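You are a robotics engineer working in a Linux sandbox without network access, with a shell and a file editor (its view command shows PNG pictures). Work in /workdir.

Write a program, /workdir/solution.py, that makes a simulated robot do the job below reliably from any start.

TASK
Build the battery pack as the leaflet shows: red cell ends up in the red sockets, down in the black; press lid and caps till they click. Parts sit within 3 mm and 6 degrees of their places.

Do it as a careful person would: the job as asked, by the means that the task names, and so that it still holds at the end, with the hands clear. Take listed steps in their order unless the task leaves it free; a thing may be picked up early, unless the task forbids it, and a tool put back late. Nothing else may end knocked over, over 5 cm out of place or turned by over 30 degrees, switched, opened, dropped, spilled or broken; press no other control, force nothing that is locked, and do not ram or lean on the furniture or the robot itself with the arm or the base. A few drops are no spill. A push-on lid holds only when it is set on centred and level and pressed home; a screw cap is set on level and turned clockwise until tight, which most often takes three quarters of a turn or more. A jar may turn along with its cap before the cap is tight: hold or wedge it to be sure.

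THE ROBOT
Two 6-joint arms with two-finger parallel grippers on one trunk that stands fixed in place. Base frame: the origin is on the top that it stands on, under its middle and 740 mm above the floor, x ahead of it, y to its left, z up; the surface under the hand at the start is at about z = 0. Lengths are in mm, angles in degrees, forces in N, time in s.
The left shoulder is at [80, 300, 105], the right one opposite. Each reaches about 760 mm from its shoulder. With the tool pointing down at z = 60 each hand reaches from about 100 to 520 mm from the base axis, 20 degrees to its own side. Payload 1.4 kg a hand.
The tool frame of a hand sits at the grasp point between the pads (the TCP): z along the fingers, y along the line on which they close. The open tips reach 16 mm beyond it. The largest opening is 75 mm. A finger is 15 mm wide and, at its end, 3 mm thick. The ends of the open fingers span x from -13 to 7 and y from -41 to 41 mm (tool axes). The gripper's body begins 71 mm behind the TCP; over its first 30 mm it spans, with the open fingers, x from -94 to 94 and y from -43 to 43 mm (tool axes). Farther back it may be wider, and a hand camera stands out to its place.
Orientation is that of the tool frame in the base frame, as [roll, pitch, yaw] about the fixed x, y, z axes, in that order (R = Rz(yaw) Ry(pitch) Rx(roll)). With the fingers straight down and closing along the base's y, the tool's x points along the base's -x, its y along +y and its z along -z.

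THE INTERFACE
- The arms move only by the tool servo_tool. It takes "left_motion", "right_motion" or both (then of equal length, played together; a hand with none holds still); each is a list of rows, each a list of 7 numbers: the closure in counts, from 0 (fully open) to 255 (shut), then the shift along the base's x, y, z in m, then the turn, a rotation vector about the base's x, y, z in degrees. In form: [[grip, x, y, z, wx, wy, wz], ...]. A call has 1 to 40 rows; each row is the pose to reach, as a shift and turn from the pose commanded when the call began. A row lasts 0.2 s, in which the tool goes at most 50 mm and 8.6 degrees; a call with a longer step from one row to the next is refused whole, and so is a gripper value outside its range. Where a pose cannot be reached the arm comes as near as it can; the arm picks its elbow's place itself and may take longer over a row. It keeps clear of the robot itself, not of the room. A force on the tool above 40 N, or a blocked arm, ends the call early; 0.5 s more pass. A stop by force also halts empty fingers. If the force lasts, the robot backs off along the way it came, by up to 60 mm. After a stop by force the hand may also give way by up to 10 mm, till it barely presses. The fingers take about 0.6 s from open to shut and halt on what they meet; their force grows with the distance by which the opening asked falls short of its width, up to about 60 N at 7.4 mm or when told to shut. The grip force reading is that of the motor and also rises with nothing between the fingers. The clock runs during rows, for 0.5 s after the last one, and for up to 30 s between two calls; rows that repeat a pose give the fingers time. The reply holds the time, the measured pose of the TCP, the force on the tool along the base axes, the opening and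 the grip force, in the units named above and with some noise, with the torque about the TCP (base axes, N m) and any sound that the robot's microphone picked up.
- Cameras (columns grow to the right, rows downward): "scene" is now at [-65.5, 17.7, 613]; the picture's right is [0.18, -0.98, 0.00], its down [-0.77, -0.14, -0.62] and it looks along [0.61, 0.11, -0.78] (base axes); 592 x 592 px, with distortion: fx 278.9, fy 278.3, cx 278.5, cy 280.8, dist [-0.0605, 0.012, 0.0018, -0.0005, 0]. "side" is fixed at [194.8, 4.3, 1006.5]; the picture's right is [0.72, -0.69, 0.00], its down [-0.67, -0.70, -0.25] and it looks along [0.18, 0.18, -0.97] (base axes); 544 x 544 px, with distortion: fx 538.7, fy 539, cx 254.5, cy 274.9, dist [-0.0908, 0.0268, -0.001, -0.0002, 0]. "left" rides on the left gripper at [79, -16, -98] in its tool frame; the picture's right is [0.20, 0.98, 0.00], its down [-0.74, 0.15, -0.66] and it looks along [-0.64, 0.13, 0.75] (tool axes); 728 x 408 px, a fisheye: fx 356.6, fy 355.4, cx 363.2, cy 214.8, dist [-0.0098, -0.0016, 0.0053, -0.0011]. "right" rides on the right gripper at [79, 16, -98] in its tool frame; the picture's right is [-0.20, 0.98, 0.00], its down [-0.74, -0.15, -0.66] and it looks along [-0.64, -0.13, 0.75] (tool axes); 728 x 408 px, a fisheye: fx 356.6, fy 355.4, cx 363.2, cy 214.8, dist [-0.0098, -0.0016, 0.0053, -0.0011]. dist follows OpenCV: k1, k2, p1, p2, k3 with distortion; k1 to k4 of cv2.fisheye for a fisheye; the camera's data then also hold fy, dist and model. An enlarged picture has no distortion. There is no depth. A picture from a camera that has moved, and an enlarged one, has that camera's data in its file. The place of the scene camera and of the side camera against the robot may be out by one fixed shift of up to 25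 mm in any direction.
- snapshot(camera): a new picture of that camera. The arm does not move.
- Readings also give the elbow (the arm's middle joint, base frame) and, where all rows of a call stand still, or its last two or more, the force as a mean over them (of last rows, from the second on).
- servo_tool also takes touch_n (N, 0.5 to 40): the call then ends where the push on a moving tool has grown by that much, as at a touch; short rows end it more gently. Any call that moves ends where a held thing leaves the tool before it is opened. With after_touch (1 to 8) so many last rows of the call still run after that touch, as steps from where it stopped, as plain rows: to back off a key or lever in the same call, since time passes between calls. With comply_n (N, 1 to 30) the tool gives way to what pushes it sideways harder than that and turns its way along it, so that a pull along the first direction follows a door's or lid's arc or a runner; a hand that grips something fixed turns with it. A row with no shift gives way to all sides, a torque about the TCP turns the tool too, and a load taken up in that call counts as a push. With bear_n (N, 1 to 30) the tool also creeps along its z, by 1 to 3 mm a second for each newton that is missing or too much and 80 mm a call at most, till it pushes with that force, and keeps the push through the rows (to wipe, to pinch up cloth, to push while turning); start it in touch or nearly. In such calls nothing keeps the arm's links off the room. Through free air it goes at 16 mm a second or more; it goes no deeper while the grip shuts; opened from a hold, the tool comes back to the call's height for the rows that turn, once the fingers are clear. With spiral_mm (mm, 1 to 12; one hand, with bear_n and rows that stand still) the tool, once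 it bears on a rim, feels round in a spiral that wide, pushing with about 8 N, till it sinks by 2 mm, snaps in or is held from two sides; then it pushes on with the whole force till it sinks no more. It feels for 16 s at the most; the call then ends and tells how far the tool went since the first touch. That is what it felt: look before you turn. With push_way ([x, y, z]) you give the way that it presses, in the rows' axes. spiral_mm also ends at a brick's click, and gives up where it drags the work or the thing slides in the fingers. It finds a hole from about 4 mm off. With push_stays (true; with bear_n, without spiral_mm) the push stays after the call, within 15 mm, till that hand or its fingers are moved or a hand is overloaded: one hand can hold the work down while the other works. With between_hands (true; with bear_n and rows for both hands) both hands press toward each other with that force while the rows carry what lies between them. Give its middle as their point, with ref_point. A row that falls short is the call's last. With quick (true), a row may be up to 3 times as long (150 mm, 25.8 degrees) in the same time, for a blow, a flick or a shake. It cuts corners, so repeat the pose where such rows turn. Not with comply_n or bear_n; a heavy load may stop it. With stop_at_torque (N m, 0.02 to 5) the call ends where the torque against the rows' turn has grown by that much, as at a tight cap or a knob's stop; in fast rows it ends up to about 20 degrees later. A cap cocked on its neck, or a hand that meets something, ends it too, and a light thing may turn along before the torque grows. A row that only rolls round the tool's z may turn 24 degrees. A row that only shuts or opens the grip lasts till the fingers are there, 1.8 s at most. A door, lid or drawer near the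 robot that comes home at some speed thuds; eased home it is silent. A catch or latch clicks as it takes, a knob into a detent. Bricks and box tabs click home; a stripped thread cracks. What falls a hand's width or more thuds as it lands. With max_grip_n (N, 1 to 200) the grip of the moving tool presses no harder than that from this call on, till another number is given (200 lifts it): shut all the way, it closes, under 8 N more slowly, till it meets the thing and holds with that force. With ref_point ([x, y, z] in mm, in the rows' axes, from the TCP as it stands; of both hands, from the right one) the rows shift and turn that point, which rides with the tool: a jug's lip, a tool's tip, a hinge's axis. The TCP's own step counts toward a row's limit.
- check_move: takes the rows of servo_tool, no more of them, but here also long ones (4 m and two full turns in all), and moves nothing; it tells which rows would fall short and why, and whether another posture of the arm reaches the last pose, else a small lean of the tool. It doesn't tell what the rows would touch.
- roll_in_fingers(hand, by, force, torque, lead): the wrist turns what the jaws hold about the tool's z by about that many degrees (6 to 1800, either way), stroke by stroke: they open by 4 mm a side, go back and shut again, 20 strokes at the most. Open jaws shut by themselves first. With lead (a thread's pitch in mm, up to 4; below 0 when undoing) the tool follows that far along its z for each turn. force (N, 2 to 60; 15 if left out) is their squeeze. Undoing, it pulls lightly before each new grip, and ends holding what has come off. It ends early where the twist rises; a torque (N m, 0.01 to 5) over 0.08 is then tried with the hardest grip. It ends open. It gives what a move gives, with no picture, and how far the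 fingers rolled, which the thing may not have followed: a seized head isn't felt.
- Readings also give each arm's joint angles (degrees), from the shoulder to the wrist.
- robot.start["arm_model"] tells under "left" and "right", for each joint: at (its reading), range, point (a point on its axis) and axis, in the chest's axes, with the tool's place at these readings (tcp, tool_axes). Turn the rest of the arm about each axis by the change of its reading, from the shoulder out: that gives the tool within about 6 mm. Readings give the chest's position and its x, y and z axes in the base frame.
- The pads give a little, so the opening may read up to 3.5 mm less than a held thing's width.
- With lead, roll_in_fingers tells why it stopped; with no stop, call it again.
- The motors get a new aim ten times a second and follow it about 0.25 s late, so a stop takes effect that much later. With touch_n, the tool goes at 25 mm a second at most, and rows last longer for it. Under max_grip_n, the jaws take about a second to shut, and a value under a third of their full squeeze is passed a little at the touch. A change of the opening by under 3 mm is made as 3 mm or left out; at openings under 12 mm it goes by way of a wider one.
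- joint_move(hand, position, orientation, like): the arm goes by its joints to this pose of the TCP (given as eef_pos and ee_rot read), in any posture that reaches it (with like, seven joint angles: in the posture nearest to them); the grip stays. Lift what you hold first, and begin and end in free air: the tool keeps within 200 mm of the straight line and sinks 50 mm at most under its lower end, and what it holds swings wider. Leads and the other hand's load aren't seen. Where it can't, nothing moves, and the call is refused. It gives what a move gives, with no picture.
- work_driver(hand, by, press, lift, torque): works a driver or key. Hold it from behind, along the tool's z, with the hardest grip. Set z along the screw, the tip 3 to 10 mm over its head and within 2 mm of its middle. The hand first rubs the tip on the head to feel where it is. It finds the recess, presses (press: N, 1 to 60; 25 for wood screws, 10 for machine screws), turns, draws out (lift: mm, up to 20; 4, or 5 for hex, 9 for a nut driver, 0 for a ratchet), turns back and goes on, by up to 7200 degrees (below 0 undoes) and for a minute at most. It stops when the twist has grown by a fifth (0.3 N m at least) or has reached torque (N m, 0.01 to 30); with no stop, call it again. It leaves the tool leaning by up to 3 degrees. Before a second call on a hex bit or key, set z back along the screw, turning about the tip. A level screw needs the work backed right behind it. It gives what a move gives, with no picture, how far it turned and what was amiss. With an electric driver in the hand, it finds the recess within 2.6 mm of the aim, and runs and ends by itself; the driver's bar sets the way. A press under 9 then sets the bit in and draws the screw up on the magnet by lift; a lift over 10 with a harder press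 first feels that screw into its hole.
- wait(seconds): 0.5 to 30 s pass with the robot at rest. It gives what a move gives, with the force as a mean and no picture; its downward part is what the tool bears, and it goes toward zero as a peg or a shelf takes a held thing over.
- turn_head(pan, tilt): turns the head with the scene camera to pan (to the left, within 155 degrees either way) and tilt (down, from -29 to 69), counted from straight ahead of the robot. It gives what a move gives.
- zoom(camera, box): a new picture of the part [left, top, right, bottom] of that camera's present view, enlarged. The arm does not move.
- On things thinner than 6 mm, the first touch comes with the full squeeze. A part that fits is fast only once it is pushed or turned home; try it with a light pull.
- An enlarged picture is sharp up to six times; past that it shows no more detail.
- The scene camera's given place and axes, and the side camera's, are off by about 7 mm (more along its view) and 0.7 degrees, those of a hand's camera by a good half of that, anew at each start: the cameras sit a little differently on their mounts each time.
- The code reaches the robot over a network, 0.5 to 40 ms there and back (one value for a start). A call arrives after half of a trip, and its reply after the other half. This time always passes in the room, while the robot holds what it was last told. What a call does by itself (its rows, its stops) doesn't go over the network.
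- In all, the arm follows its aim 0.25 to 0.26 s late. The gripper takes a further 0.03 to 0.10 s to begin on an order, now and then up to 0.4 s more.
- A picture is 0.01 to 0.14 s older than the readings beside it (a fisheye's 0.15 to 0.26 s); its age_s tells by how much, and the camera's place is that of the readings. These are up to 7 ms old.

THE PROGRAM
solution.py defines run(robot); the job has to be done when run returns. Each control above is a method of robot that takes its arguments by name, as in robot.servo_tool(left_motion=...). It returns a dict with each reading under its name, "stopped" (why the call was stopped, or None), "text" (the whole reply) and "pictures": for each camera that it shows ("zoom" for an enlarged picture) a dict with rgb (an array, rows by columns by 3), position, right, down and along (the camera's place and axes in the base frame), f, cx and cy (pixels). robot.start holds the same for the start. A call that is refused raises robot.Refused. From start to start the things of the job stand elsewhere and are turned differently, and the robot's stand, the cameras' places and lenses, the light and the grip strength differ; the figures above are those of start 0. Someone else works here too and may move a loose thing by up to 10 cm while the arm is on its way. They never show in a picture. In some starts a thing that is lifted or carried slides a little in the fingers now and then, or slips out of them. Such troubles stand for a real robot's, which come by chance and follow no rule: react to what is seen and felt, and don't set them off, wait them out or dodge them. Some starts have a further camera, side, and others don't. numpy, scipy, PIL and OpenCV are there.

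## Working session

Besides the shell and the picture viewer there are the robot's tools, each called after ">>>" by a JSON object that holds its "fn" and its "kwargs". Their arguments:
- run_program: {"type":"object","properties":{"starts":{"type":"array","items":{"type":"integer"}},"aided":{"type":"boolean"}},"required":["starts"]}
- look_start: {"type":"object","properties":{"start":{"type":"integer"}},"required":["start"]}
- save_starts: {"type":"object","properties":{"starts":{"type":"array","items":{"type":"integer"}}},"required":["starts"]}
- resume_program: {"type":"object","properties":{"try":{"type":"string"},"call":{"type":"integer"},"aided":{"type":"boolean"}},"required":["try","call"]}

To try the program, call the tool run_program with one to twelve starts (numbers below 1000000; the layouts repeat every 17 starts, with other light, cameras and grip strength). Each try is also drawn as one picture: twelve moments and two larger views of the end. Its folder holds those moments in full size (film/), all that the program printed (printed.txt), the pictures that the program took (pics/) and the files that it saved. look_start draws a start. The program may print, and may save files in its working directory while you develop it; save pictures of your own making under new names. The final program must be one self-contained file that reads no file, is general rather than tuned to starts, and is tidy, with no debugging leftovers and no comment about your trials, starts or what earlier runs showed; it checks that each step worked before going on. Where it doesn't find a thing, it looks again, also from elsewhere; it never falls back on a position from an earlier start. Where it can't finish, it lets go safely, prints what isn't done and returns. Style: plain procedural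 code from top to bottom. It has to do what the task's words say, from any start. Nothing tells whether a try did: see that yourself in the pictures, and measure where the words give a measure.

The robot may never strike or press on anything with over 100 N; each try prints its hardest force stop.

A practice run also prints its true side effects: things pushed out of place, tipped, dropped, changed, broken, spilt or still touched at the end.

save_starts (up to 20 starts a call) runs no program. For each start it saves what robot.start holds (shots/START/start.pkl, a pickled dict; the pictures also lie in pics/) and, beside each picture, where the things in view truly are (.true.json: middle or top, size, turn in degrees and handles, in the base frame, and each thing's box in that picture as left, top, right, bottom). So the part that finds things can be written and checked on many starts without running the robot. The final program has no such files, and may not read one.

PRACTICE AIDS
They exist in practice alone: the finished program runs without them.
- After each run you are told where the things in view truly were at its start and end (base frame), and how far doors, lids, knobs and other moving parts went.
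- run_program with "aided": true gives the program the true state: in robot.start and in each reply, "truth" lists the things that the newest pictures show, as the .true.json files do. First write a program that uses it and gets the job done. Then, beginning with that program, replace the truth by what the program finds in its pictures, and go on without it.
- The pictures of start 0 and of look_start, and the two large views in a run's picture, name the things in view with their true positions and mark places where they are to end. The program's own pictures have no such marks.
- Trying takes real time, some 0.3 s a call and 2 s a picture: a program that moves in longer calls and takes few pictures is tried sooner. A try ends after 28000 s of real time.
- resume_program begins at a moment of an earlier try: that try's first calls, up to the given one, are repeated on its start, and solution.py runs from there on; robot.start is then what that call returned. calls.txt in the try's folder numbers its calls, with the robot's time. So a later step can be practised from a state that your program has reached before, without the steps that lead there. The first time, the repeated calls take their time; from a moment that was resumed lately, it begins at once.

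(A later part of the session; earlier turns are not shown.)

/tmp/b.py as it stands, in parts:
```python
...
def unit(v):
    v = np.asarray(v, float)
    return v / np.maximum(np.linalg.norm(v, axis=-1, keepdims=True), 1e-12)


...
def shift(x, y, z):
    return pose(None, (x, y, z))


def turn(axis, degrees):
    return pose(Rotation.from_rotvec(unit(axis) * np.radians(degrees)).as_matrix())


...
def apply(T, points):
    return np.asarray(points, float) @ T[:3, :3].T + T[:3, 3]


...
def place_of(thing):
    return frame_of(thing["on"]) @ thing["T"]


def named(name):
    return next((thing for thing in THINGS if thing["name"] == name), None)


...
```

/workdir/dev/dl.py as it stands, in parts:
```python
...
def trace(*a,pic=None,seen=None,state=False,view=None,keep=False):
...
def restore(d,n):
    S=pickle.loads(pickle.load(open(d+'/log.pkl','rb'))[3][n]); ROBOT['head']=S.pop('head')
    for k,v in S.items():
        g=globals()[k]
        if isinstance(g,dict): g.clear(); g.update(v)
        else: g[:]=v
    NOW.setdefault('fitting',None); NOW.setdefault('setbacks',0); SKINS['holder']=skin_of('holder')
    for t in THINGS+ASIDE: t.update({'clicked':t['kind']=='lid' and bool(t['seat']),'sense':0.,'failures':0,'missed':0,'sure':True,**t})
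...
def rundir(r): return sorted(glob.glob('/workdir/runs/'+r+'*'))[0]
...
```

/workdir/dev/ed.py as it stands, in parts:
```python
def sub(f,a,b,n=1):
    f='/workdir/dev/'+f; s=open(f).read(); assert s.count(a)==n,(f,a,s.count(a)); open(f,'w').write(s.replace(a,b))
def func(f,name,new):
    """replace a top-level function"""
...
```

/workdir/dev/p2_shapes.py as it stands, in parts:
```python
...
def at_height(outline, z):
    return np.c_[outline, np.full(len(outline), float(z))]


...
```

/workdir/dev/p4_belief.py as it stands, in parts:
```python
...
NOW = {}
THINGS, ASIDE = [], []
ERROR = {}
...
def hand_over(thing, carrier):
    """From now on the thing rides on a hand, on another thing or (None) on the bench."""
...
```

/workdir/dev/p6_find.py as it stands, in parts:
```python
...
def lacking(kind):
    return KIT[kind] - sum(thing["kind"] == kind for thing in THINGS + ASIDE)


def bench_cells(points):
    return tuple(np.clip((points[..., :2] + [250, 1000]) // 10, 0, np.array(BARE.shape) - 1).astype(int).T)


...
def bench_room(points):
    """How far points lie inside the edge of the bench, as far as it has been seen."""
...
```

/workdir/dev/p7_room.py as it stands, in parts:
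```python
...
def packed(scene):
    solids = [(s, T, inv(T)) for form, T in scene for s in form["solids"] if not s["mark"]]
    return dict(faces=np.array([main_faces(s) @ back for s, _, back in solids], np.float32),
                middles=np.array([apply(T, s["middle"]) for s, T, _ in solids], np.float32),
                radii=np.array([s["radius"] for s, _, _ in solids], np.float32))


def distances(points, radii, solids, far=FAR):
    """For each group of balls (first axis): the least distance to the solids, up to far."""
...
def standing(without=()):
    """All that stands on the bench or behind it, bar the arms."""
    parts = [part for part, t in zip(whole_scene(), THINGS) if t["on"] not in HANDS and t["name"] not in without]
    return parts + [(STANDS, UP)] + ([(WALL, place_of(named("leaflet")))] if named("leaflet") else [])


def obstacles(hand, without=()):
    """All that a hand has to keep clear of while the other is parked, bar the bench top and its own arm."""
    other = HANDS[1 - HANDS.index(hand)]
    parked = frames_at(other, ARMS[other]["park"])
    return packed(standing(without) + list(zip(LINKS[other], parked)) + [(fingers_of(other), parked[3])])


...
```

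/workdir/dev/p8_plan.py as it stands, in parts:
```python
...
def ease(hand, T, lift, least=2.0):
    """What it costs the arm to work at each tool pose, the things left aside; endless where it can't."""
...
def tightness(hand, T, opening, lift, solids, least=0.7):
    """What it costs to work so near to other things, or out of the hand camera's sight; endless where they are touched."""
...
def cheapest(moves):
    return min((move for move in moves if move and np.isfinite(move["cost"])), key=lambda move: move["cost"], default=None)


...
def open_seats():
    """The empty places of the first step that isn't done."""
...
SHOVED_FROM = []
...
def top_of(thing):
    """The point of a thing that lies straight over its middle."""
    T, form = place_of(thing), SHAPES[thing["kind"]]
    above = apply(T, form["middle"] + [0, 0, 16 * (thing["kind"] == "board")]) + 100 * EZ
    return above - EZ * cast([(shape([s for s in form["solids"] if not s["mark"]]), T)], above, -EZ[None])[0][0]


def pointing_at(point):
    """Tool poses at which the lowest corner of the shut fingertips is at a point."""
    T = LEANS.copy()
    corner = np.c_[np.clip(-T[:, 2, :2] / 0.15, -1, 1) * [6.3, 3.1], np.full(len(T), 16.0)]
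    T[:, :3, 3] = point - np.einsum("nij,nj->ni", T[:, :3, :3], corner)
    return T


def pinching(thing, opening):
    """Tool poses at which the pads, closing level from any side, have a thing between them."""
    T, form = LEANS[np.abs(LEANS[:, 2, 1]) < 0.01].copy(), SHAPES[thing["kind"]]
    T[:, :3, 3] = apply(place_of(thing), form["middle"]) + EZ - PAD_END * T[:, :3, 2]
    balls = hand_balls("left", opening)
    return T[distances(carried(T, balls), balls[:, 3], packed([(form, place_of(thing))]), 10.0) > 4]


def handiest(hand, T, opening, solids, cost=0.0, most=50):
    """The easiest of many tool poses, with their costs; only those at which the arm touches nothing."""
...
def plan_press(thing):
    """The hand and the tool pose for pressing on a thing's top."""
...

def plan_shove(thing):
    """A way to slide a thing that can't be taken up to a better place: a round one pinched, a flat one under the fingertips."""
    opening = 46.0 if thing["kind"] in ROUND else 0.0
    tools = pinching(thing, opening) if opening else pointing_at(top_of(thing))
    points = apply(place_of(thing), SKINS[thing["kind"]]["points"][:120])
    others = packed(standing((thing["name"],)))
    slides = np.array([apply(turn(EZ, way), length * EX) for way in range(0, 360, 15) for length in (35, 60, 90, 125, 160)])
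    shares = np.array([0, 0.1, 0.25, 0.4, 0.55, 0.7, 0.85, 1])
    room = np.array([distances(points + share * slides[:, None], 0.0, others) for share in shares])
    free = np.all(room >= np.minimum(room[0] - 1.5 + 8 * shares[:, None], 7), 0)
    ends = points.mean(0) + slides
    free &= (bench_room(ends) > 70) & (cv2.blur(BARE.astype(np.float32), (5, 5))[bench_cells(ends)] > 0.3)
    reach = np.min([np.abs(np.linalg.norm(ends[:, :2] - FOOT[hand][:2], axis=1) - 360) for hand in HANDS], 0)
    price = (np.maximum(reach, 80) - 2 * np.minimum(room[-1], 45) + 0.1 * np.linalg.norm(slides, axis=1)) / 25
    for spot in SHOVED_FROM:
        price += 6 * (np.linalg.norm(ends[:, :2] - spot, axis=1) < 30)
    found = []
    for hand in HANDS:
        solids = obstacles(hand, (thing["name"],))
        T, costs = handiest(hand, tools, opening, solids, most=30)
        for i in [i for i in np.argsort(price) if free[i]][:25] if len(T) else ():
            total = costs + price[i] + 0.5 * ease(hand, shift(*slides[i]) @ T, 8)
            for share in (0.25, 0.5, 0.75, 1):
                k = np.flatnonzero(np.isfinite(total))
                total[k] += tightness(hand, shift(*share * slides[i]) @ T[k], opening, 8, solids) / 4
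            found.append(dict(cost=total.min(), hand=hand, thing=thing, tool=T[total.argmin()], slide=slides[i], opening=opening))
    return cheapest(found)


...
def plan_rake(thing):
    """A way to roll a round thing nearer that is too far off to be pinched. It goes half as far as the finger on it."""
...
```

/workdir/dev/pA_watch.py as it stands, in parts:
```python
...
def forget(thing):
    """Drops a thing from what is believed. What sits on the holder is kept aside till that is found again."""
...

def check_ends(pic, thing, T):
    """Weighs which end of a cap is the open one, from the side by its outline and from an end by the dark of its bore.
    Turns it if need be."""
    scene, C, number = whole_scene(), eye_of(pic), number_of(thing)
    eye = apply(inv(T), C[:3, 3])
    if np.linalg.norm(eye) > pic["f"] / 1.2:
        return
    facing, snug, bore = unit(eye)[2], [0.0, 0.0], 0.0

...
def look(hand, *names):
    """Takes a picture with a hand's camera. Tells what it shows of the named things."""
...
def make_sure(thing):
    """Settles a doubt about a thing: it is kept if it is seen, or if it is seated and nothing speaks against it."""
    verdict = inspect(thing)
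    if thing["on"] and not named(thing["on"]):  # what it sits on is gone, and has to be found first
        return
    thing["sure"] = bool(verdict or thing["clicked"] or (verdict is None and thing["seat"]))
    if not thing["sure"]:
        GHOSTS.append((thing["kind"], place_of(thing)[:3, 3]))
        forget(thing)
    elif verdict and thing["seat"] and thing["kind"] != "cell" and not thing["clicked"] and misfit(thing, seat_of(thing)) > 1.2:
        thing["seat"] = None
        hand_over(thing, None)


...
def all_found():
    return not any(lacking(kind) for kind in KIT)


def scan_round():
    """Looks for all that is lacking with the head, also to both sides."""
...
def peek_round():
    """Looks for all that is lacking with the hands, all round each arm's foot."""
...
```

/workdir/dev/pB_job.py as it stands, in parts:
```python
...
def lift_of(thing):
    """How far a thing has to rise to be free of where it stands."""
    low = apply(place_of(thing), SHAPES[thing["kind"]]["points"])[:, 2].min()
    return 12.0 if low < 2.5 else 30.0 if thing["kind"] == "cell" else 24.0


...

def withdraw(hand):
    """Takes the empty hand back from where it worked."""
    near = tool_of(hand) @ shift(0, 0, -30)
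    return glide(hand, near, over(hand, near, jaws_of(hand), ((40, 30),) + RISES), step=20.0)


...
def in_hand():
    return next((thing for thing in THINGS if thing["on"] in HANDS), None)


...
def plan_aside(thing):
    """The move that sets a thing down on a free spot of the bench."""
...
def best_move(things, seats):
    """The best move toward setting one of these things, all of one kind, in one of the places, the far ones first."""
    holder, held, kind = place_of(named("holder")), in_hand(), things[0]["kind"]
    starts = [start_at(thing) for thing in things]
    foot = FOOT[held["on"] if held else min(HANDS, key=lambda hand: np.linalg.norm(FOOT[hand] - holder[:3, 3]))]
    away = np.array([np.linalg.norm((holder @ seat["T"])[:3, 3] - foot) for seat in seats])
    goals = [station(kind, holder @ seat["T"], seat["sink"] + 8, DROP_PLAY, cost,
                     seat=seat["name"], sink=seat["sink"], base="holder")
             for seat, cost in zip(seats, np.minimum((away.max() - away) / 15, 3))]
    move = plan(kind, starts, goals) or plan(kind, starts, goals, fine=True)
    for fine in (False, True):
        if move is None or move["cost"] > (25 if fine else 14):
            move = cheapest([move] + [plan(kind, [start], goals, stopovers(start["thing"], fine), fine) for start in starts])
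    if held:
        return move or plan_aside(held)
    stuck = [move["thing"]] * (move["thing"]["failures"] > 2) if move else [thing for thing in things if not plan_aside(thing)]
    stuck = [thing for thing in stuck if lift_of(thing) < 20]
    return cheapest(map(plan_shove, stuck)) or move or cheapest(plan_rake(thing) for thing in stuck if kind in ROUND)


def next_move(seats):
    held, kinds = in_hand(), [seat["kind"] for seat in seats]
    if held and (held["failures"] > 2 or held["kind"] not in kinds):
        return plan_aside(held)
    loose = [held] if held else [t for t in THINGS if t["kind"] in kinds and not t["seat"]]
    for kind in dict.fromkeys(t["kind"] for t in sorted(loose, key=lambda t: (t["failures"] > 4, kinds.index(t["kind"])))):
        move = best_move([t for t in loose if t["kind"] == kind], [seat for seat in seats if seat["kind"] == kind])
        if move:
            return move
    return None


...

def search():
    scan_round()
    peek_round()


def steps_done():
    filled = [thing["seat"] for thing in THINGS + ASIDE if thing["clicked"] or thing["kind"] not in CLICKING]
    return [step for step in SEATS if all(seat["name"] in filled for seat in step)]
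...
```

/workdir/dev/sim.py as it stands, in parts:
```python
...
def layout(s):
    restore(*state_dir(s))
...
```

View /tmp/a.png

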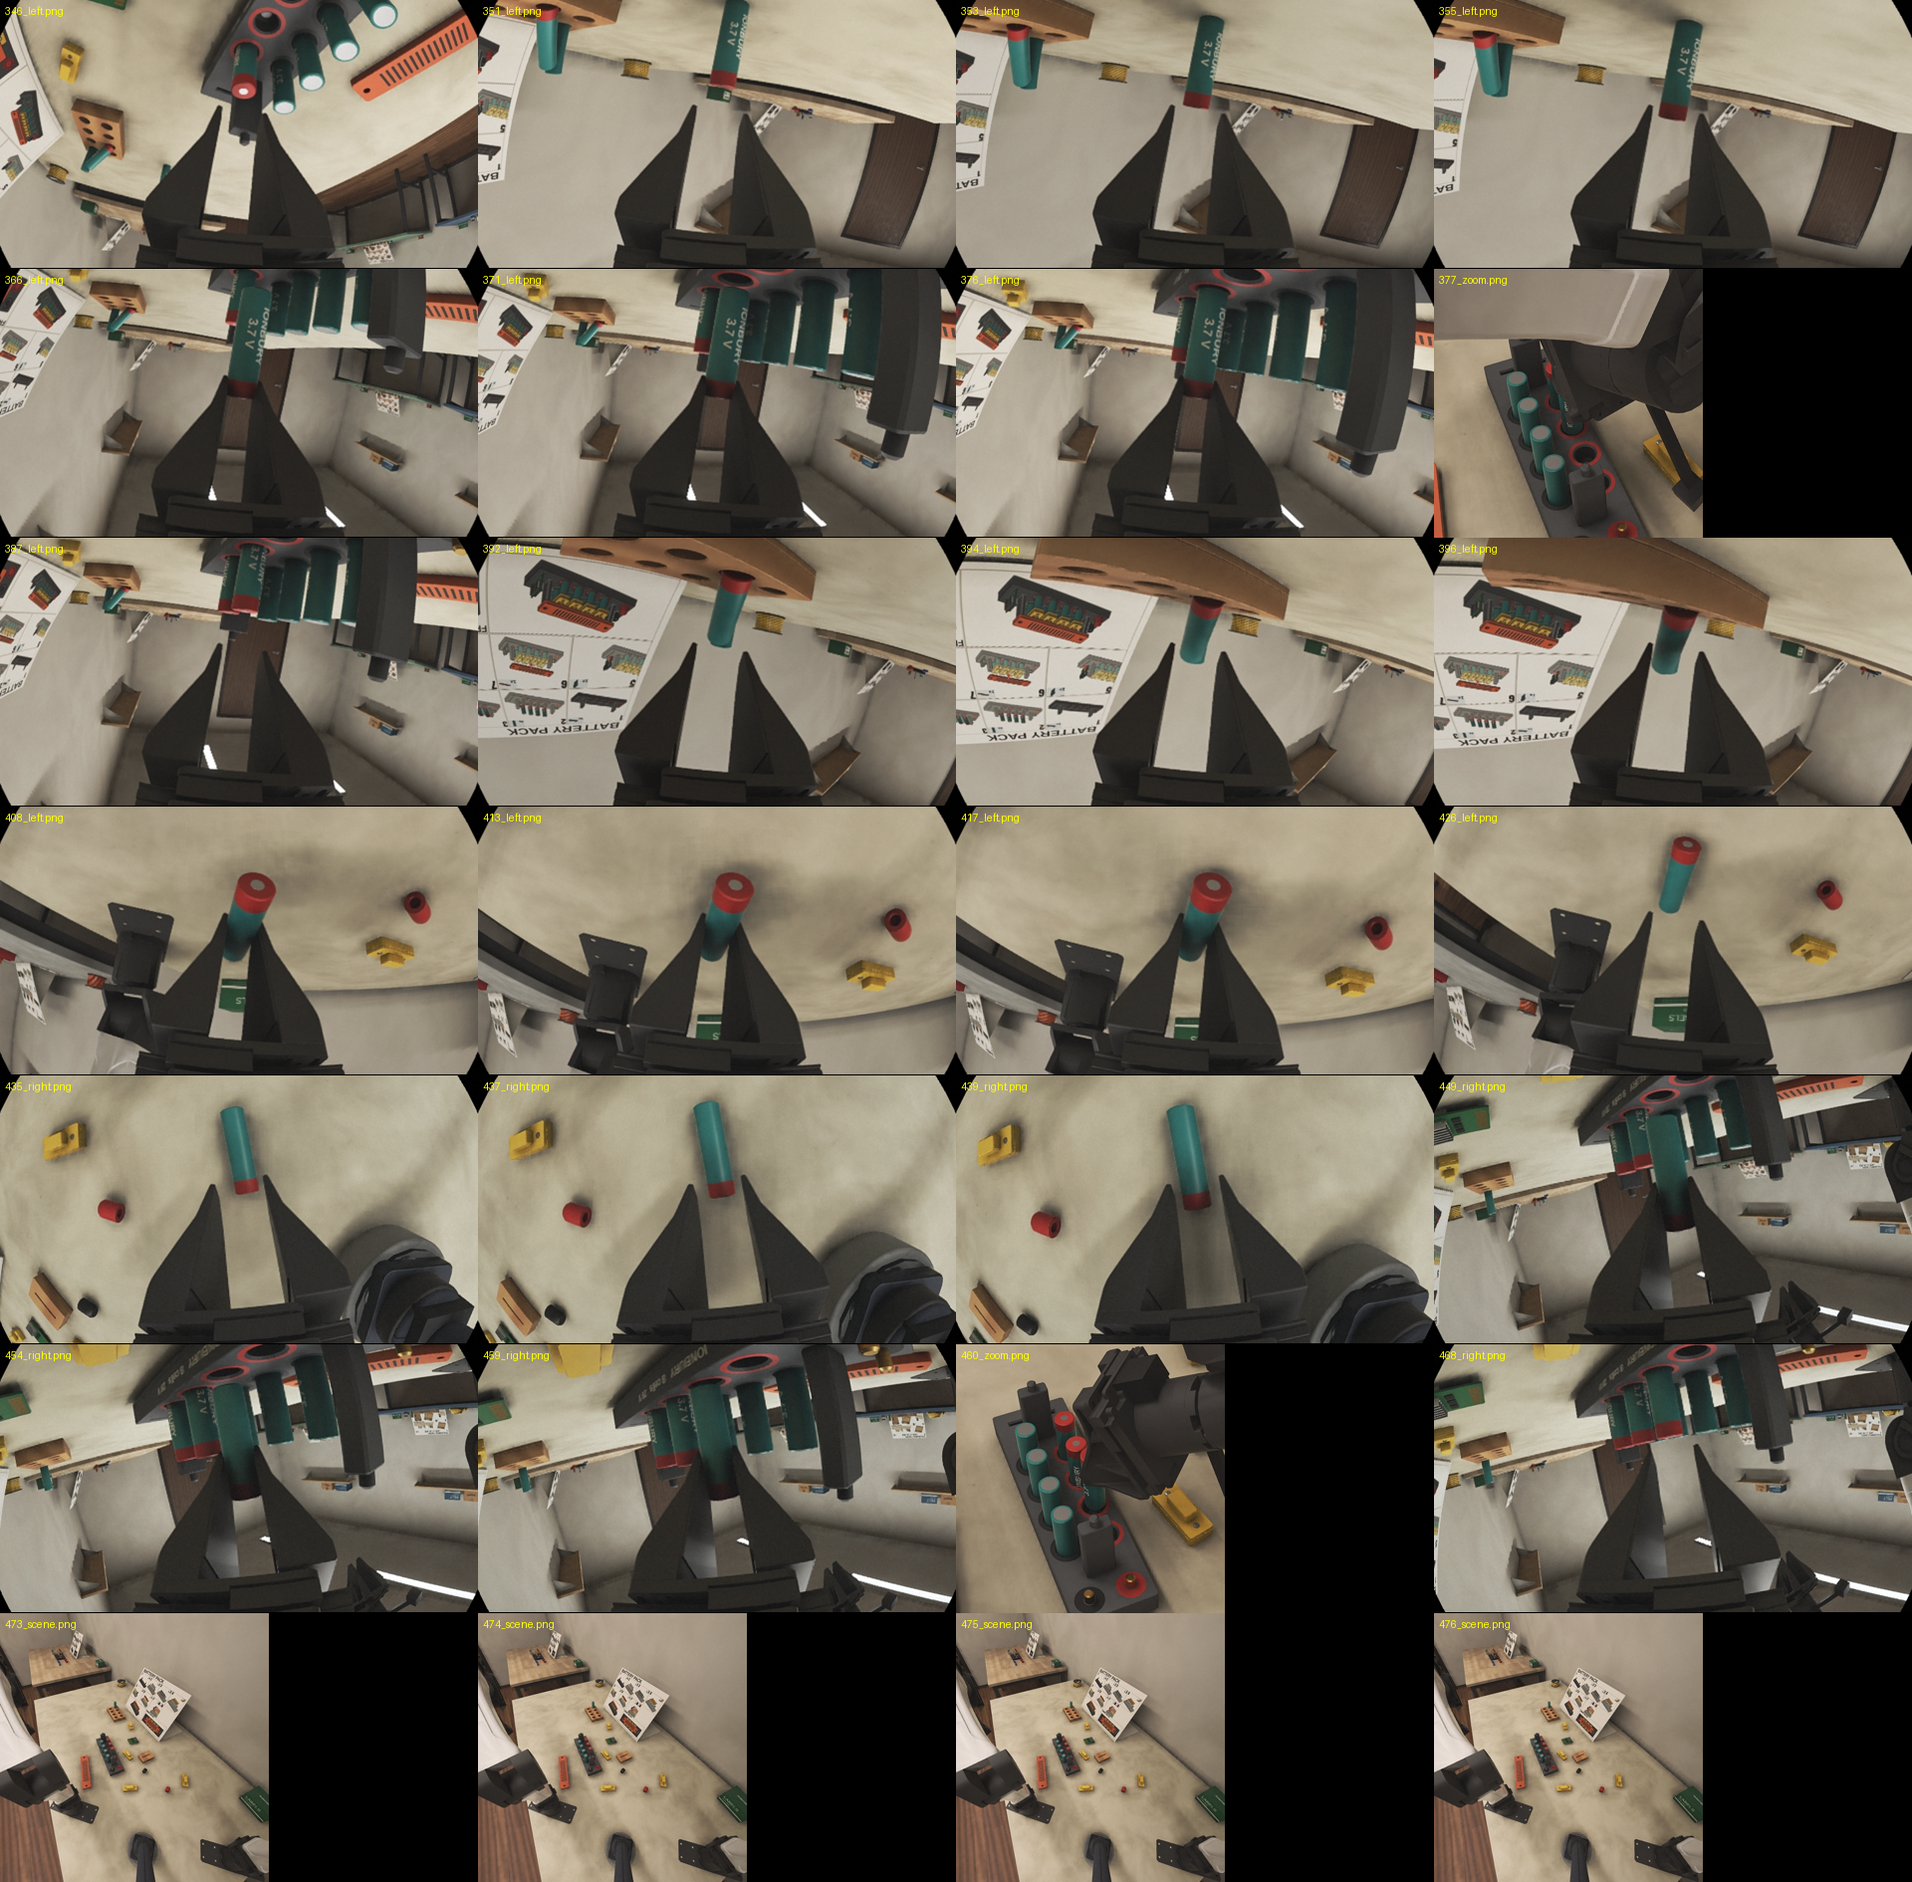

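```bash
cd /workdir/dev; cat > t42.py <<'E'
from dl import *
import time
for d in map(float,sys.argv[1:]):
    restore(rundir('034_start410'),322)
    c=[t for t in THINGS if t['kind']=='cell' and not t['seat']][0]
    u=unit((place_of(c)[:3,3]-FOOT['left'])*[1,1,0])
    for t in (c,named('rack')): t['T']=shift(*d*u)@t['T']
    t0=time.time(); m=next_move(open_seats())
    print(d,np.linalg.norm((place_of(c)[:2,3]-FOOT['left'][:2])).round(),m and (round(m['cost'],1),m['grasp'][:3,3] if 'grasp' in m else m['slide']),bool(plan_aside(c)),round(time.time()-t0),flush=True)
print(ERROR['left'])
E
export OMP_NUM_THREADS=1; python t42.py 0 3 6 9 12 15; cat p9_move.py
```

```text
0.0 713.0 (np.float64(21.8), array([ 11.75,   0.  , -31.28])) True 4
3.0 716.0 (np.float64(22.6), array([ 11.75,   0.  , -31.28])) True 5
6.0 719.0 (np.float64(24.1), array([ 11.75,   0.  , -31.28])) True 4
9.0 722.0 None False 10
12.0 725.0 None False 10
15.0 728.0 None False 11
[-6.01  1.82  1.32 -0.07 -1.27 -0.02 -0.57  0.57  1.24 -3.09 -2.02  1.14  0.    0.05 -0.18  0.55  0.22  0.   -0.1  -0.   -0.   -0.   -0.01 -0.01 -0.12 -0.41  0.59 -0.01
 -0.05 -0.08]


# ---------------------------------------------------------------- moving the arms

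ROBOT = {}
FOLDED = np.array([0.0, -20.0, 78.0, 75.0, 0.0, 0.0])
GRIP_FORCE = 30.0
GIVE = np.array([0.14, 0.14, 0.14, 3.0, 3.0, 3.0])  # degrees for each N m


def call(control, **arguments):
    reply = getattr(ROBOT["robot"], control)(**arguments)
    if "left_eef_pos" in reply:
        NOW.update(reply)
        for hand in HANDS:
            note_pose(hand, pose_of(hand, reply))
    if named(NOW["fitting"]) and any(sound in str(reply.get("heard")) for sound in ("snap", "click")):
        named(NOW["fitting"])["clicked"] = True
    return reply


def counts(opening):
    return float(np.clip(255 * (1 - opening / 75), 0, 255))


def posture_of(hand):
    return backward(hand, ARMS[hand]["read"])[0]


def servo(hand, rows, options):
    """Plays rows of shifts (mm) and turns. A row out of reach counts as a stop, and a stretched arm is drawn in a little."""
    rows = [[ARMS[hand]["grip"], *map(float, row * [1e-3, 1e-3, 1e-3, 1, 1, 1])] for row in rows]
    reply = call("servo_tool", **{hand + "_motion": rows}, **options)
    if "out of reach" not in reply["text"]:
        return reply
    if "stretched" in reply["text"]:
        x, y = 0.006 * unit(FOOT[hand][:2] - ARMS[hand]["read"][:2, 3])
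        reply = call("servo_tool", **{hand + "_motion": [[ARMS[hand]["grip"], float(x), float(y), 0, 0, 0, 0]] * 3})
    return dict(reply, stopped="out of reach")


def drive(hand, reads, step=35.0, still=2, **options):
    """Sends a hand through poses, given as they will read. Gives the reply of the last call."""
    arm = ARMS[hand]
    way = [arm["aim"]]
    for T in reads:
        distance, degrees = gap(way[-1], T)
        n = int(max(distance / step, degrees / 6.5)) + 1
        way += [blend(way[-1], T, (i + 1) / n) for i in range(n)]
    way += [way[-1]] * still
    for first in range(0, len(way) - 1, 25):
        A, part, before = way[first], way[first + 1:first + 26], arm["read"]
        rows = [np.r_[T[:3, 3] - A[:3, 3], rotvec(T[:3, :3] @ A[:3, :3].T)] for T in part]
        reply = servo(hand, rows, options)
        passed = [T for T in part if not reply["stopped"] and min(gap(T, E)[0] for E in (A, part[-1])) > 3]
        for turned in np.diff(backward(hand, np.array([before] + passed + [arm["read"]]))[0], axis=0):
            arm["lash"] = np.clip(arm["lash"] + np.where(np.abs(turned) > 0.04, turned / 0.15, 0), -1, 1)
        if reply["stopped"]:
            break
    arm["aim"] = arm["read"] if reply["stopped"] else way[-1]
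    trace("drive", hand, "rows", len(way) - 1, "off", untwist(arm["read"] @ inv(way[-1]))[3:], arm["read"][:3, 3] - way[-1][:3, 3], "F", force_on(hand), "w", NOW[hand + "_grip_width"], options or "", reply["stopped"] or "", reply.get("heard", ""))
    return reply


def trim(hand):
    """In free air: takes most of what the tool falls short of its aim as lasting, so that the next move makes up for it."""
    arm = ARMS[hand]
    arm["aim"] = blend(arm["aim"], arm["read"], np.clip(gap(arm["aim"], arm["read"])[0] / 3, 0.5, 0.9))


def force_on(hand):
    return np.array(NOW[hand + "_ft_force"], float)


def glide(hand, *poses, **options):
    """Moves the tool straight through true poses. Tells whether it got to the last without a stop."""
    return not drive(hand, [reading_for(hand, T) for T in poses], **options)["stopped"]


def settle(hand, T, within=0.5):
    """Brings the tool to a true pose and makes up for where it falls short. Tells whether it met nothing."""
    for _ in range(4):
        distance, degrees = gap(tool_of(hand), T)
        if distance < within and degrees < within:
            break
        trim(hand)
        if not glide(hand, T, step=15.0) or np.linalg.norm(force_on(hand)) > 16:
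            return False
    return True


def bearing(hand, T, force):
    """The aim at which the soft joints make the fingertips, held up at the true pose T, bear straight down with a force."""
    read = reading_for(hand, T)
    q = backward(hand, read)[0]
    J, push = joint_axes(hand, q)[0], -force * EZ
    torque = (np.degrees(J[:3]).T @ push + J[3:].T @ np.cross(apply(read, [0, 0, 16]), push)) / 1000
    return forward(hand, q + GIVE * torque)


def set_jaws(hand, opening):
    """Opens the jaws so far, or with 0 shuts them on what is between them."""
    ARMS[hand]["grip"] = counts(opening)
    drive(hand, [], still=5 if opening else 8, max_grip_n=GRIP_FORCE)


def jaws_of(hand):
    return max(NOW[hand + "_grip_width"], 0.0)


def swing_to(hand, way):
    """Moves an arm through postures."""
    length = resampled(way, 2)[1]
    return not drive(hand, forward(hand, resampled(way, int(length / 2.2) + 3)[0][1:]))["stopped"]


def travel(hand, posture):
    """Takes an arm to a posture by a clear way; the other arm is parked first."""
    other = HANDS[1 - HANDS.index(hand)]
    if not ARMS[other]["parked"] and not park(other):
        return False
    ARMS[hand]["parked"] = False
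    way = route(hand, posture, jaws_of(hand))
    return way is not None and swing_to(hand, way)


def park(hand):
    if not ARMS[hand]["parked"]:
        way = route(hand, ARMS[hand]["park"], jaws_of(hand))
        ARMS[hand]["parked"] = way is not None and swing_to(hand, way)
    return ARMS[hand]["parked"]


def fold_arms():
    """Draws both hands up and back, out of the head's view."""
    for hand in HANDS:
        here = posture_of(hand)
        ARMS[hand]["park"] = FOLDED + here * [1, 0, 0, 0, 0, 0]
        ARMS[hand]["parked"] = swing_to(hand, np.array([here, ARMS[hand]["park"]]))


def spread_arms():
    """Parks each arm swung outward, as far as there is room for it."""
    for hand in HANDS:
        here = posture_of(hand)
        for swing in (50, 35, 20):
            goal = FOLDED + [-SIGN[hand] * swing, 0, 0, 0, 0, 0]
            if clearance(hand, np.linspace(here, goal, 12), hand_balls(hand, 75), obstacles(hand))[0].min() > 50:
                ARMS[hand].update(park=goal, parked=swing_to(hand, np.array([here, goal])))
                break


def over(hand, T, opening, rises):
    """The first pose, back along the tool and up from T, that is in reach and has a clear straight way down to T."""
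    balls, solids = loaded_balls(hand, opening), obstacles(hand)
    best, most = T, -np.inf
    for back, up in rises:
        high = shift(0, 0, up) @ T @ shift(0, 0, -back)
        Q, room = postures(hand, np.array([blend(T, high, t) for t in (0.25, 0.5, 0.75, 1)]))
        clear = np.min(clearance(hand, Q, balls, solids, 20.0)[0] - [0, 3, 7, 12])
        if room.min() > 1 and clear > most + 1:
            best, most = high, min(clear, 1)
    return best
```

```bash
cd /workdir/dev; cat > t43.py <<'E'
# offline: plan the whole job on disturbed layouts
from sim import *
import time
def disturbed(s):
    layout(s%17); rng=np.random.default_rng(s)
    for h in HANDS: ERROR[h][6:12]=rng.normal(size=6)*[1,1,1,2,2,2]; ERROR[h][:3]=rng.normal(size=3)*[4,4,1]
    H=named('holder'); c=H['T'][:3,3]*[1,1,0]
    if s%2:
        M=shift(*c+np.r_[rng.normal(size=2)*22,0])@turn(EZ,rng.normal()*8)@shift(*-c)
        for t in THINGS:
            if t['on'] is None: t['T']=M@t['T']
        return 'all'
    others=packed(standing(('holder',)))
    for _ in range(200):
        d=apply(turn(EZ,rng.uniform(0,360)),rng.uniform(40,100)*EX); T=shift(*c+d)@turn(EZ,rng.normal()*12)@shift(*-c)@H['T']
        if distances(apply(T,SKINS['holder']['points'])[None],0.,others)[0]>8: H['T']=T; return 'holder%s'%d[:2].round()
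    return 'none'
def whole(s,verbose=False):
    what=disturbed(s); t0=time.time(); out=[]; n=0
    for step in SEATS:
        todo=list(step)
        while todo:
            m=next_move(todo); n+=1
            if m is None or n>7:
                k=todo[0]['kind']; bad=[t for t in THINGS if t['kind']==k and not t['seat']]
                info=[(round(min(np.linalg.norm((place_of(t)[:3,3]-FOOT[h])[:2]) for h in HANDS)),'rack'*(lift_of(t)>20),'pick'*bool(plan_aside(t))) for t in bad]
                x=todo.pop(0); P=(place_of(named('holder'))@x['T'])[:3,3]
                out.append(f'FAIL{"loop"*(n>7)} {x["name"]} {[round(np.linalg.norm((P-FOOT[h])[:2])) for h in HANDS]} {info}'); n=0
                if bad:
                    t=bad[0]; t.update(on='holder',T=x['T'],seat=x['name'])
                continue
            t=m['thing']
            if 'slide' in m:
                for r in m.get('riders',[])+[t]: r['T']=shift(*m['slide'])@r['T']
                SHOVED_FROM.append(place_of(t)[:2,3]-m['slide'][:2]); NOW.setdefault('nudged',[]).append(t['kind'])
                out.append(f"(slide {t['kind']} {m['slide'][:2].round()})"); continue
            t['T']=m['to']
            if 'seat' in m['goal']:
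                t['seat']=m['goal']['seat']; hand_over(t,'holder'); todo=[x for x in todo if x['name']!=t['seat']]; n=0
                if t['kind'] in CLICKING and not plan_press(t): out.append('NOPRESS '+t['kind'])
    print(s,s%17,what,round(time.time()-t0),' '.join(out),flush=True)
if __name__=='__main__':
    for a in sys.argv[1:]: whole(int(a))
E
export OMP_NUM_THREADS=1; nohup python t43.py $(seq 1000 1067) > /tmp/t43a.txt 2>&1 &
sed -n 1,172p p2_shapes.py | grep -n -i -A12 "rack" | head -60; cat p4_belief.py
```

```text
77:RACK_HOLES = [(x, y) for x in (-54.0, -18.0, 18.0, 54.0) for y in (-20.0, 20.0)]
78-
79-
80-def holder_shape():
81-    s = [prism("grey", oblong(0, 0, 247.8, 71.8, 3), 3, DECK), mark("black", oblong(SLOT_X, 0, 5, 47.5), DECK + 0.02)]
82-    for x in COLUMNS:
83-        s += [mark("red", circle(x, -ROW_Y, 14.5), DECK + 0.02), mark("black", circle(x, -ROW_Y, 10.75), DECK + 0.05),
84-              mark("black", circle(x, ROW_Y, 14.5), DECK + 0.02)]
85-    for side, paint in ((-1, "red"), (1, "black")):
86-        s += [mark(paint, circle(TERMINAL_X, side * ROW_Y, 12.5), DECK + 0.02),
87-              prism("any", circle(TERMINAL_X, side * ROW_Y, 4, 12), DECK, DECK + 9.6),
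88-              prism("grey", oblong(side * PEG_X, 0, 12, 26, 2), DECK, POST_TOP),
89-              prism("grey", circle(side * PEG_X, 0, 4, 12), POST_TOP, 93.9)]
--
143:    rack=shape([prism("wood", oblong(0, 0, 152, 84, 4), 0, 22)] + [mark("any", circle(x, y, 10), 22.02) for x, y in RACK_HOLES]))
144-FINGER = ((16, -6.2, 3.17), (-10.4, -29.7, 7.67), (-53.8, -68.5, 25.4), (-71, -95, 25.4))  # z, x of the heel, y of the back
145-
146-
147-def fingers_shape(opening):
148-    """In the tool frame."""
149-    s = []
150-    for side in (-1, 1):
151-        rings = [[[x, side * (opening / 2 + y), z] for x in (heel, 6.5) for y in (0.09 + 0.048 * (16 - z), outer)]
152-                 for z, heel, outer in FINGER]
153-        s += [solid("grip", a + b) for a, b in zip(rings, rings[1:])]
154-    return shape(s + [box("any", (-96, 8), (-max(opening / 2 + 27, 45), max(opening / 2 + 27, 45)), (-95, -64))])
155-


# ---------------------------------------------------------------- what is believed, and how well
# One Kalman filter holds the errors of both arms, of the cameras and of the things' poses. An arm's errors are
# a twist of its foot, and for each joint an offset, a sag under load and a backlash, and a rest that drifts.

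NOW = {}
THINGS, ASIDE = [], []
ERROR = {}
ARMS = {}
BELIEF = dict(cov=np.zeros((0, 0)), rows={})
DRIFT = np.array([0.7, 0.7, 0.7, 0.13, 0.13, 0.13])
ARM_SPREAD = np.r_[3, 3, 3, 0.5, 0.5, 0.5, [2.5] * 6, 0, 0.15, 0.25, 0.6, 0.6, 0, 0.15, 0.03, 0.03, 0.05, 0.08, 0.08, DRIFT]


def variances(*spread):
    return np.diag(np.square(np.hstack(spread), dtype=float))


def enlist(name, cov):
    """Forgets how well the named errors were known, and starts them anew."""
    if name not in BELIEF["rows"]:
        n = len(BELIEF["cov"])
        BELIEF["rows"][name], BELIEF["cov"] = slice(n, n + len(cov)), np.pad(BELIEF["cov"], (0, len(cov)))
    k, P = BELIEF["rows"][name], BELIEF["cov"]
    P[k], P[:, k] = 0, 0
    P[k, k] = cov


def loosen(thing, cov):
    k = BELIEF["rows"][thing["name"]]
    BELIEF["cov"][k, k] += cov


def begin(start):
    NOW.update(start, fitting=None, setbacks=0)
    ERROR["scene"] = np.zeros(9)
    enlist("scene", variances([10] * 3, 5, 5, 8, [0.6] * 3))
    for hand in HANDS:
        tool = pose_of(hand, start)
        ERROR[hand], ERROR[hand + " camera"] = np.zeros(30), np.zeros(6)
        enlist(hand, variances(ARM_SPREAD))
        enlist(hand + " camera", variances([3.2] * 3, [0.35] * 3))
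        ARMS[hand] = dict(read=tool, aim=tool, lash=np.zeros(6), grip=0.0, mount=inv(tool) @ camera_pose(start["pictures"][hand]))


def note_pose(hand, read):
    """Takes a new reading of the tool's pose. The farther the arm went, the less is known of its drift."""
    distance, degrees = gap(ARMS[hand]["read"], read)
    keep = np.exp(-distance / 300 - degrees / 60)
    k, P = np.arange(BELIEF["rows"][hand].stop - 6, BELIEF["rows"][hand].stop), BELIEF["cov"]
    P[k] *= keep
    P[:, k] *= keep
    P[k, k] += (1 - keep ** 2) * DRIFT ** 2
    ERROR[hand][24:] *= keep
    ARMS[hand]["read"] = read


def lever(F):
    """Turns a small twist about frame F into the same twist about the base frame."""
    R = F[:3, :3]
    return np.block([[R, np.radians(np.cross(F[:3, 3], R.T).T)], [np.zeros((3, 3)), R]])


def joint_axes(hand, q):
    """Twist of each joint about the base frame, and the torque of the arm's weight on it."""
    F = links(hand, q)
    P, wrist = F[:, :3, 3], apply(F[3], -TCP_AT)
    axes = np.array([EZ, F[0, :3, 1], F[0, :3, 1], F[0, :3, 1], F[2, :3, 0], F[3, :3, 2]])
    points = np.array([FOOT[hand], P[0], P[1], P[2], wrist, wrist])
    weights = np.array([(P[0] + P[1]) / 2, (P[1] + P[2]) / 2, P[2], apply(F[3], [-44, 0, -130])])
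    carried = np.array([0.012, 0.010, 0.004, 0.009]) * (np.arange(4) >= np.array([0, 0, 1, 3, 3, 3])[:, None])
    moment = carried @ weights - carried.sum(1)[:, None] * points
    return np.vstack([np.radians(np.cross(points, axes)).T, axes.T]), np.sum(np.cross(moment, -EZ) * axes, 1)


def true_links(hand, read=None):
    """Where the links truly are when the tool's pose reads so."""
    e, read = ERROR[hand], ARMS[hand]["read"] if read is None else read
    q = backward(hand, read)[0]
    F = links(hand, q + e[6:12] + e[12:18] * joint_axes(hand, q)[1] + e[18:24] * ARMS[hand]["lash"])
    F[3] = F[3] @ twist(e[24:])
    return shift(*FOOT[hand]) @ twist(e[:6]) @ shift(*-FOOT[hand]) @ F


def tool_of(hand):
    return true_links(hand)[3]


def reading_for(hand, T):
    """What the tool's pose has to read for the tool to be truly at T."""
    read = T @ inv(tool_of(hand)) @ ARMS[hand]["read"]
    for _ in range(4):
        read = T @ inv(true_links(hand, read)[3]) @ read
    return read


def frame_of(carrier):
    if carrier is None:
        return np.eye(4)
    return tool_of(carrier) if carrier in HANDS else place_of(named(carrier))


def place_of(thing):
    return frame_of(thing["on"]) @ thing["T"]


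def named(name):
    return next((thing for thing in THINGS if thing["name"] == name), None)


def eye_of(pic):
    if pic["camera"] in HANDS:
        hand = pic["camera"]
        return tool_of(hand) @ ARMS[hand]["mount"] @ twist(ERROR[hand + " camera"])
    return shift(*ERROR["scene"][:3]) @ camera_pose(pic) @ twist(ERROR["scene"][3:])


def slopes(name):
    """How the pose of a tool or a thing changes, as a twist about the base frame, with all the errors."""
    H = np.zeros((6, len(BELIEF["cov"])))
    if name in HANDS:
        J, torque = joint_axes(name, backward(name, ARMS[name]["read"])[0])
        H[:, BELIEF["rows"][name]] = np.hstack([lever(shift(*FOOT[name])), J, J * torque, J * ARMS[name]["lash"],
                                                lever(tool_of(name))])
    elif name is not None:
        thing = named(name)
        H = slopes(thing["on"])
        H[:, BELIEF["rows"][name]] = lever(frame_of(thing["on"]) @ shift(*thing["T"][:3, 3]))
    return H


def eye_slopes(pic):
    camera = pic["camera"]
    H = slopes(camera if camera in HANDS else None)
    if camera in HANDS:
        H[:, BELIEF["rows"][camera + " camera"]] = lever(eye_of(pic))
    else:
        H[:, BELIEF["rows"]["scene"]] = np.hstack([np.eye(6, 3), lever(eye_of(pic))])
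    return H


def nudged(T, e):
    return pose(twist(e)[:3, :3] @ T[:3, :3], T[:3, 3] + e[:3])


def correct(H, info, pull):
    """Takes in a measurement of H times the errors, given by its information matrix and vector."""
    P = BELIEF["cov"]
    gain = P @ H.T @ np.linalg.inv(np.eye(len(H)) + info @ H @ P @ H.T)
    step = gain @ pull
    P = P - gain @ info @ H @ P
    BELIEF["cov"] = (P + P.T) / 2
    for name in ERROR:
        ERROR[name] += step[BELIEF["rows"][name]]
    for thing in THINGS:
        e, axis = step[BELIEF["rows"][thing["name"]]], thing["T"][:3, 2] * (thing["kind"] in ROUND)
        thing["T"] = nudged(thing["T"], np.r_[e[:3], e[3:] - axis * (axis @ e[3:])])


def hand_over(thing, carrier):
    """From now on the thing rides on a hand, on another thing or (None) on the bench."""
    T, before = place_of(thing), slopes(thing["name"])
    thing["on"], thing["T"] = carrier, inv(frame_of(carrier)) @ T
    A = np.eye(len(BELIEF["cov"]))
    A[BELIEF["rows"][thing["name"]]] = inv(lever(frame_of(carrier) @ shift(*thing["T"][:3, 3]))) @ (before - slopes(carrier))
    BELIEF["cov"] = A @ BELIEF["cov"] @ A.T


def add_thing(kind, T, cov):
    names = [kind] + ["%s %d" % (kind, n) for n in range(2, 40)]
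    name = next(name for name in names if all(t["name"] != name for t in THINGS + ASIDE))
    thing = dict(name=name, kind=kind, T=T, on=None, seat=None, sure=True, clicked=False, sense=0.0, failures=0, missed=0)
    THINGS.append(thing)
    enlist(thing["name"], cov)
    return thing
```

```bash
sleep 575; cat /tmp/t43a.txt
```

```text
1000 14 holder[47. 67.] 21 NOPRESS black_cap
1001 15 all 17 
1002 16 holder[39. 43.] 30 
1003 0 all 16 
1004 1 holder[ 11. -85.] 28 (slide black_cap [-52. -30.])
1005 2 all 10 
1006 3 holder[21. 40.] 18 
1007 4 all 20 
1008 5 holder[-14. -54.] 14 
1009 6 all 56 (slide bridge [-155.  -41.]) (slide red_cap [-139.  -80.])
1010 7 holder[38. 33.] 11 
1011 8 all 20 
1012 9 holder[-83.  43.] 40 (slide board [ 45. -78.])
1013 10 all 36 FAIL red cap at (-107, -18) [546, 560] [(319, '', 'pick')]
1014 11 holder[-72.  27.] 19 
1015 12 all 141 (slide bridge [ -41. -155.]) FAIL bridge at (-51, 0) [416, 432] [(703, '', '')] FAIL board at (108, 0) [512, 577] [(576, '', '')] FAIL red cap at (-107, -18) [409, 375] [(600, '', '')] FAIL black cap at (-107, 18) [375, 394] [(514, '', '')]
1016 13 holder[51. 19.] 28 (slide red_cap [-155.   41.])
1017 14 all 19 
1018 15 holder[-49.  34.] 11 
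```

```bash
sleep 578; tail -n +20 /tmp/t43a.txt | cut -c1-260
```

```text
1019 16 all 21 
1020 0 holder[ 30. -35.] 13 
1021 1 all 16 
1022 2 holder[61. 62.] 28 
1023 3 all 11 
1024 4 holder[33. 31.] 28 
1025 5 all 13 
1026 6 holder[-56. -19.] 60 (slide bridge [-139.  -80.]) (slide red_cap [-139.  -80.])
1027 7 all 10 
1028 8 holder[-33.  32.] 16 
1029 9 all 18 
1030 10 holder[-37. -33.] 13 
1031 11 all 20 
1032 12 holder[10. 46.] 99 (slide bridge [-52. -30.]) (slide bridge [-113. -113.]) FAIL board at (108, 0) [504, 586] [(626, '', 'pick')] (slide red_cap [-113. -113.]) (slide black_cap [-125.    0.])
1033 13 all 30 (slide red_cap [-68.  18.])
1034 14 holder[64. 26.] 22 NOPRESS black_cap
1035 15 all 46 (slide bridge [  -0. -125.])
1036 16 holder[-59.   8.] 32 (slide black_cap [ 80. 139.])
1037 0 all 13 
1038 1 holder[ 24. -55.] 20 
1039 2 all 35 FAIL cell at (-51, -18) [319, 588] [(749, 'rack', '')]
```

```bash
cd /workdir/dev; cat > t44.py <<'E'
import pickle,glob,numpy as np,os
for d in sorted(glob.glob('/workdir/runs/0[1-3]*_start*')):
    if int(d.split('/')[-1][:3])<18 or not os.path.exists(d+'/log.pkl'): continue
    L=pickle.load(open(d+'/log.pkl','rb'))[1]
    tr=[(i,r['truth']) for i,(_,_,r) in enumerate(L) if 'truth' in r]
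    H=[(i,t['centre'],t['yaw']) for i,T in tr for t in T if t['name']=='cell holder']
    j=[(b[0],np.round(np.subtract(b[1],a[1])[:2]).tolist(),b[2]-a[2]) for a,b in zip(H,H[1:]) if np.linalg.norm(np.subtract(a[1],b[1]))>12]
    print(d.split('/')[-1],j) if j else print('.',end='')
E
python t44.py; echo; tail -n +41 /tmp/t43a.txt | cut -c1-260
```

```text
.......................025_start74 [(506, [-1.0, -145.0], -1.0)]
.........026_start106 [(665, [0.0, 6.0], 0.0), (759, [-1.0, 6.0], 0.0), (860, [0.0, 6.0], 0.0), (956, [-1.0, 6.0], 0.0)]
............................................
1040 3 holder[-64. -56.] 27 
1041 4 all 24 
```

```bash
cd /workdir/dev; cp -r /workdir/dev /tmp/dev_bak_4; cat ed.py; python - <<'E'
from ed import *
func('p8_plan.py','plan_shove','''def standing_in(thing):
    """The loose things that stand in or on a thing."""
    solids = packed([(SHAPES[thing["kind"]], place_of(thing))])
    return [t for t in THINGS if t["on"] is None and t["kind"] not in FIXTURES and thing["kind"] in FIXTURES
            and distances(at_height([t["T"][:2, 3]], 10)[None], 0.0, solids)[0] < 0]


def free_slides(thing, lengths):
    """The slides of such lengths on which a thing meets nothing, where they end, and the room that it has there."""
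    points = apply(place_of(thing), SKINS[thing["kind"]]["points"][:120])
    others = packed(standing([t["name"] for t in [thing] + standing_in(thing)]))
    slides = np.array([apply(turn(EZ, way), length * EX) for way in range(0, 360, 15) for length in lengths])
    shares = np.array([0, 0.1, 0.25, 0.4, 0.55, 0.7, 0.85, 1])
    room = np.array([distances(points + share * slides[:, None], 0.0, others) for share in shares])
    free = np.all(room >= np.minimum(room[0] - 1.5 + 8 * shares[:, None], 7), 0)
    return slides[free], top_of(thing) + slides[free], room[-1, free]


def best_stroke(thing, slides, prices):
    """The hand, the tool pose and the slide that cost least: a round thing is pinched, a flat one under the fingertips."""
    opening, found = 46.0 if thing["kind"] in ROUND else 0.0, []
    tools = pinching(thing, opening) if opening else pointing_at(top_of(thing))
    for hand in HANDS:
        solids = obstacles(hand, (thing["name"],))
        T, costs = handiest(hand, tools, opening, solids, most=30)
        for i in np.argsort(prices)[:min(25, np.isfinite(prices).sum())] if len(T) else ():
            total = costs + prices[i] + 0.5 * ease(hand, shift(*slides[i]) @ T, 8)
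            for share in (0.25, 0.5, 0.75, 1):
                k = np.flatnonzero(np.isfinite(total))
                total[k] += tightness(hand, shift(*share * slides[i]) @ T[k], opening, 8, solids) / 4
            found.append(dict(cost=total.min(), hand=hand, thing=thing, tool=T[total.argmin()], slide=slides[i], opening=opening))
    return cheapest(found)


def awkwardness(points):
    """How far points are from the distance at which an arm works best."""
    return np.min([np.abs(np.linalg.norm(points[:, :2] - FOOT[hand][:2], axis=1) - 360) for hand in HANDS], 0)


def plan_shove(thing):
    """A way to slide a thing that can't be taken up to a better place."""
    slides, ends, room = free_slides(thing, (35, 60, 90, 125, 160))
    prices = (np.maximum(awkwardness(ends), 80) - 2 * np.minimum(room, 45) + 0.1 * np.linalg.norm(slides, axis=1)) / 25
    for spot in SHOVED_FROM:
        prices += 6 * (np.linalg.norm(ends[:, :2] - spot, axis=1) < 30)
    bare = cv2.blur(BARE.astype(np.float32), (5, 5))[bench_cells(ends)] > 0.3
    return best_stroke(thing, slides, np.where(bare & (bench_room(ends) > 70), prices, np.inf))


def plan_drag(rack):
    """A way to draw the rack a little nearer, though never 4 cm from where it stood."""
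    slides, ends, _ = free_slides(rack, (18, 34))
    gain = awkwardness(top_of(rack)[None]) - awkwardness(ends)
    for spot in SHOVED_FROM:
        if np.linalg.norm(spot - top_of(rack)[:2]) < 60:
            gain *= np.linalg.norm(ends[:, :2] - spot, axis=1) < 38
    return best_stroke(rack, slides, np.where(gain > 8, -gain / 4, np.inf))
''')
sub('pB_job.py','''    stuck = [thing for thing in stuck if lift_of(thing) < 20]
    return cheapest(map(plan_shove, stuck)) or move or cheapest(plan_rake(thing) for thing in stuck if kind in ROUND)
''','''    racked = named("rack") and any(thing is t for thing in stuck for t in standing_in(named("rack")))
    stuck = [thing for thing in stuck if lift_of(thing) < 20]
    return (cheapest(map(plan_shove, stuck)) or (racked and plan_drag(named("rack"))) or move
            or cheapest(plan_rake(thing) for thing in stuck if kind in ROUND))
''')
sub('pB_job.py','''    withdraw(hand)
    forget(thing)
    look(hand)
    trace("after shove"''','''    withdraw(hand)
    for moved in standing_in(thing) + [thing]:
        forget(moved)
    look(hand)
    trace("after shove"''')
sub('pA_watch.py','''def check_ends(pic, thing, T):''','''def dismiss(thing):
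    """Forgets a thing that may only have seemed to be there. It takes a clear view to find it there again."""
    GHOSTS.append((thing["kind"], place_of(thing)[:3, 3]))
    forget(thing)


def check_ends(pic, thing, T):''')
sub('pA_watch.py','''        GHOSTS.append((thing["kind"], place_of(thing)[:3, 3]))
        forget(thing)
    elif verdict and''','''        dismiss(thing)
    elif verdict and''')
sub('pB_job.py','''        withdraw(hand)
        forget(thing)
        look(hand)
        return False
    note_grip''','''        withdraw(hand)
        dismiss(thing)
        look(hand)
        return False
    note_grip''')
func('pB_job.py','search','''def search():
    """Looks all round for what is lacking. If that isn't found, the next search will be less wary."""
    scan_round()
    peek_round()
    if not all_found():
        GHOSTS.clear()
''')
sub('pB_job.py','''    loose = [held] if held else [t for t in THINGS if t["kind"] in kinds and not t["seat"]]
''','''    loose = [held] if held else wanted_for(seats)
''')
sub('pB_job.py','''def next_move(seats):''','''def wanted_for(seats):
    return [t for t in THINGS if not t["seat"] and t["on"] not in HANDS and any(seat["kind"] == t["kind"] for seat in seats)]


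def next_move(seats):''')
sub('pB_job.py','''            else:
                search()
                tries += 6
''','''            else:
                for thing in [] if in_hand() else wanted_for(open_seats()):
                    dismiss(thing)
                search()
                tries += 4
''')
E
export OMP_NUM_THREADS=1; python t42.py 6 9 20 35;  tail -n +43 /tmp/t43a.txt | cut -c1-260
```

```text
def sub(f,a,b,n=1):
    f='/workdir/dev/'+f; s=open(f).read(); assert s.count(a)==n,(f,a,s.count(a)); open(f,'w').write(s.replace(a,b))
def func(f,name,new):
    """replace a top-level function"""
    import re
    f='/workdir/dev/'+f; s=open(f).read(); m=re.search(r'^def '+name+r'\(.*?(?=^\S|\Z)',s[0:],re.S|re.M)
    i=m.start(); j=s.index('\n',i)
    while j<len(s) and (s[j+1:j+2] in (' ','\n')): j=s.find('\n',j+1) if s.find('\n',j+1)>=0 else len(s)
    body=new.strip('\n')
    open(f,'w').write(s[:i]+(body+'\n\n\n' if body else '')+s[j+1:] if j+1<len(s) else s[:i]+body+'\n')
6.0 719.0 (np.float64(24.1), array([ 11.75,   0.  , -31.28])) True 4
9.0 722.0 (np.float64(-5.2), array([-34.,   0.,   0.])) False 14
20.0 733.0 (np.float64(-4.9), array([-34.,   0.,   0.])) False 13
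35.0 748.0 (np.float64(-4.6), array([-34.,   0.,   0.])) False 13
[-6.01  1.82  1.32 -0.07 -1.27 -0.02 -0.57  0.57  1.24 -3.09 -2.02  1.14  0.    0.05 -0.18  0.55  0.22  0.   -0.1  -0.   -0.   -0.   -0.01 -0.01 -0.12 -0.41  0.59 -0.01
 -0.05 -0.08]
1042 5 holder[-49.  20.] 15 
```

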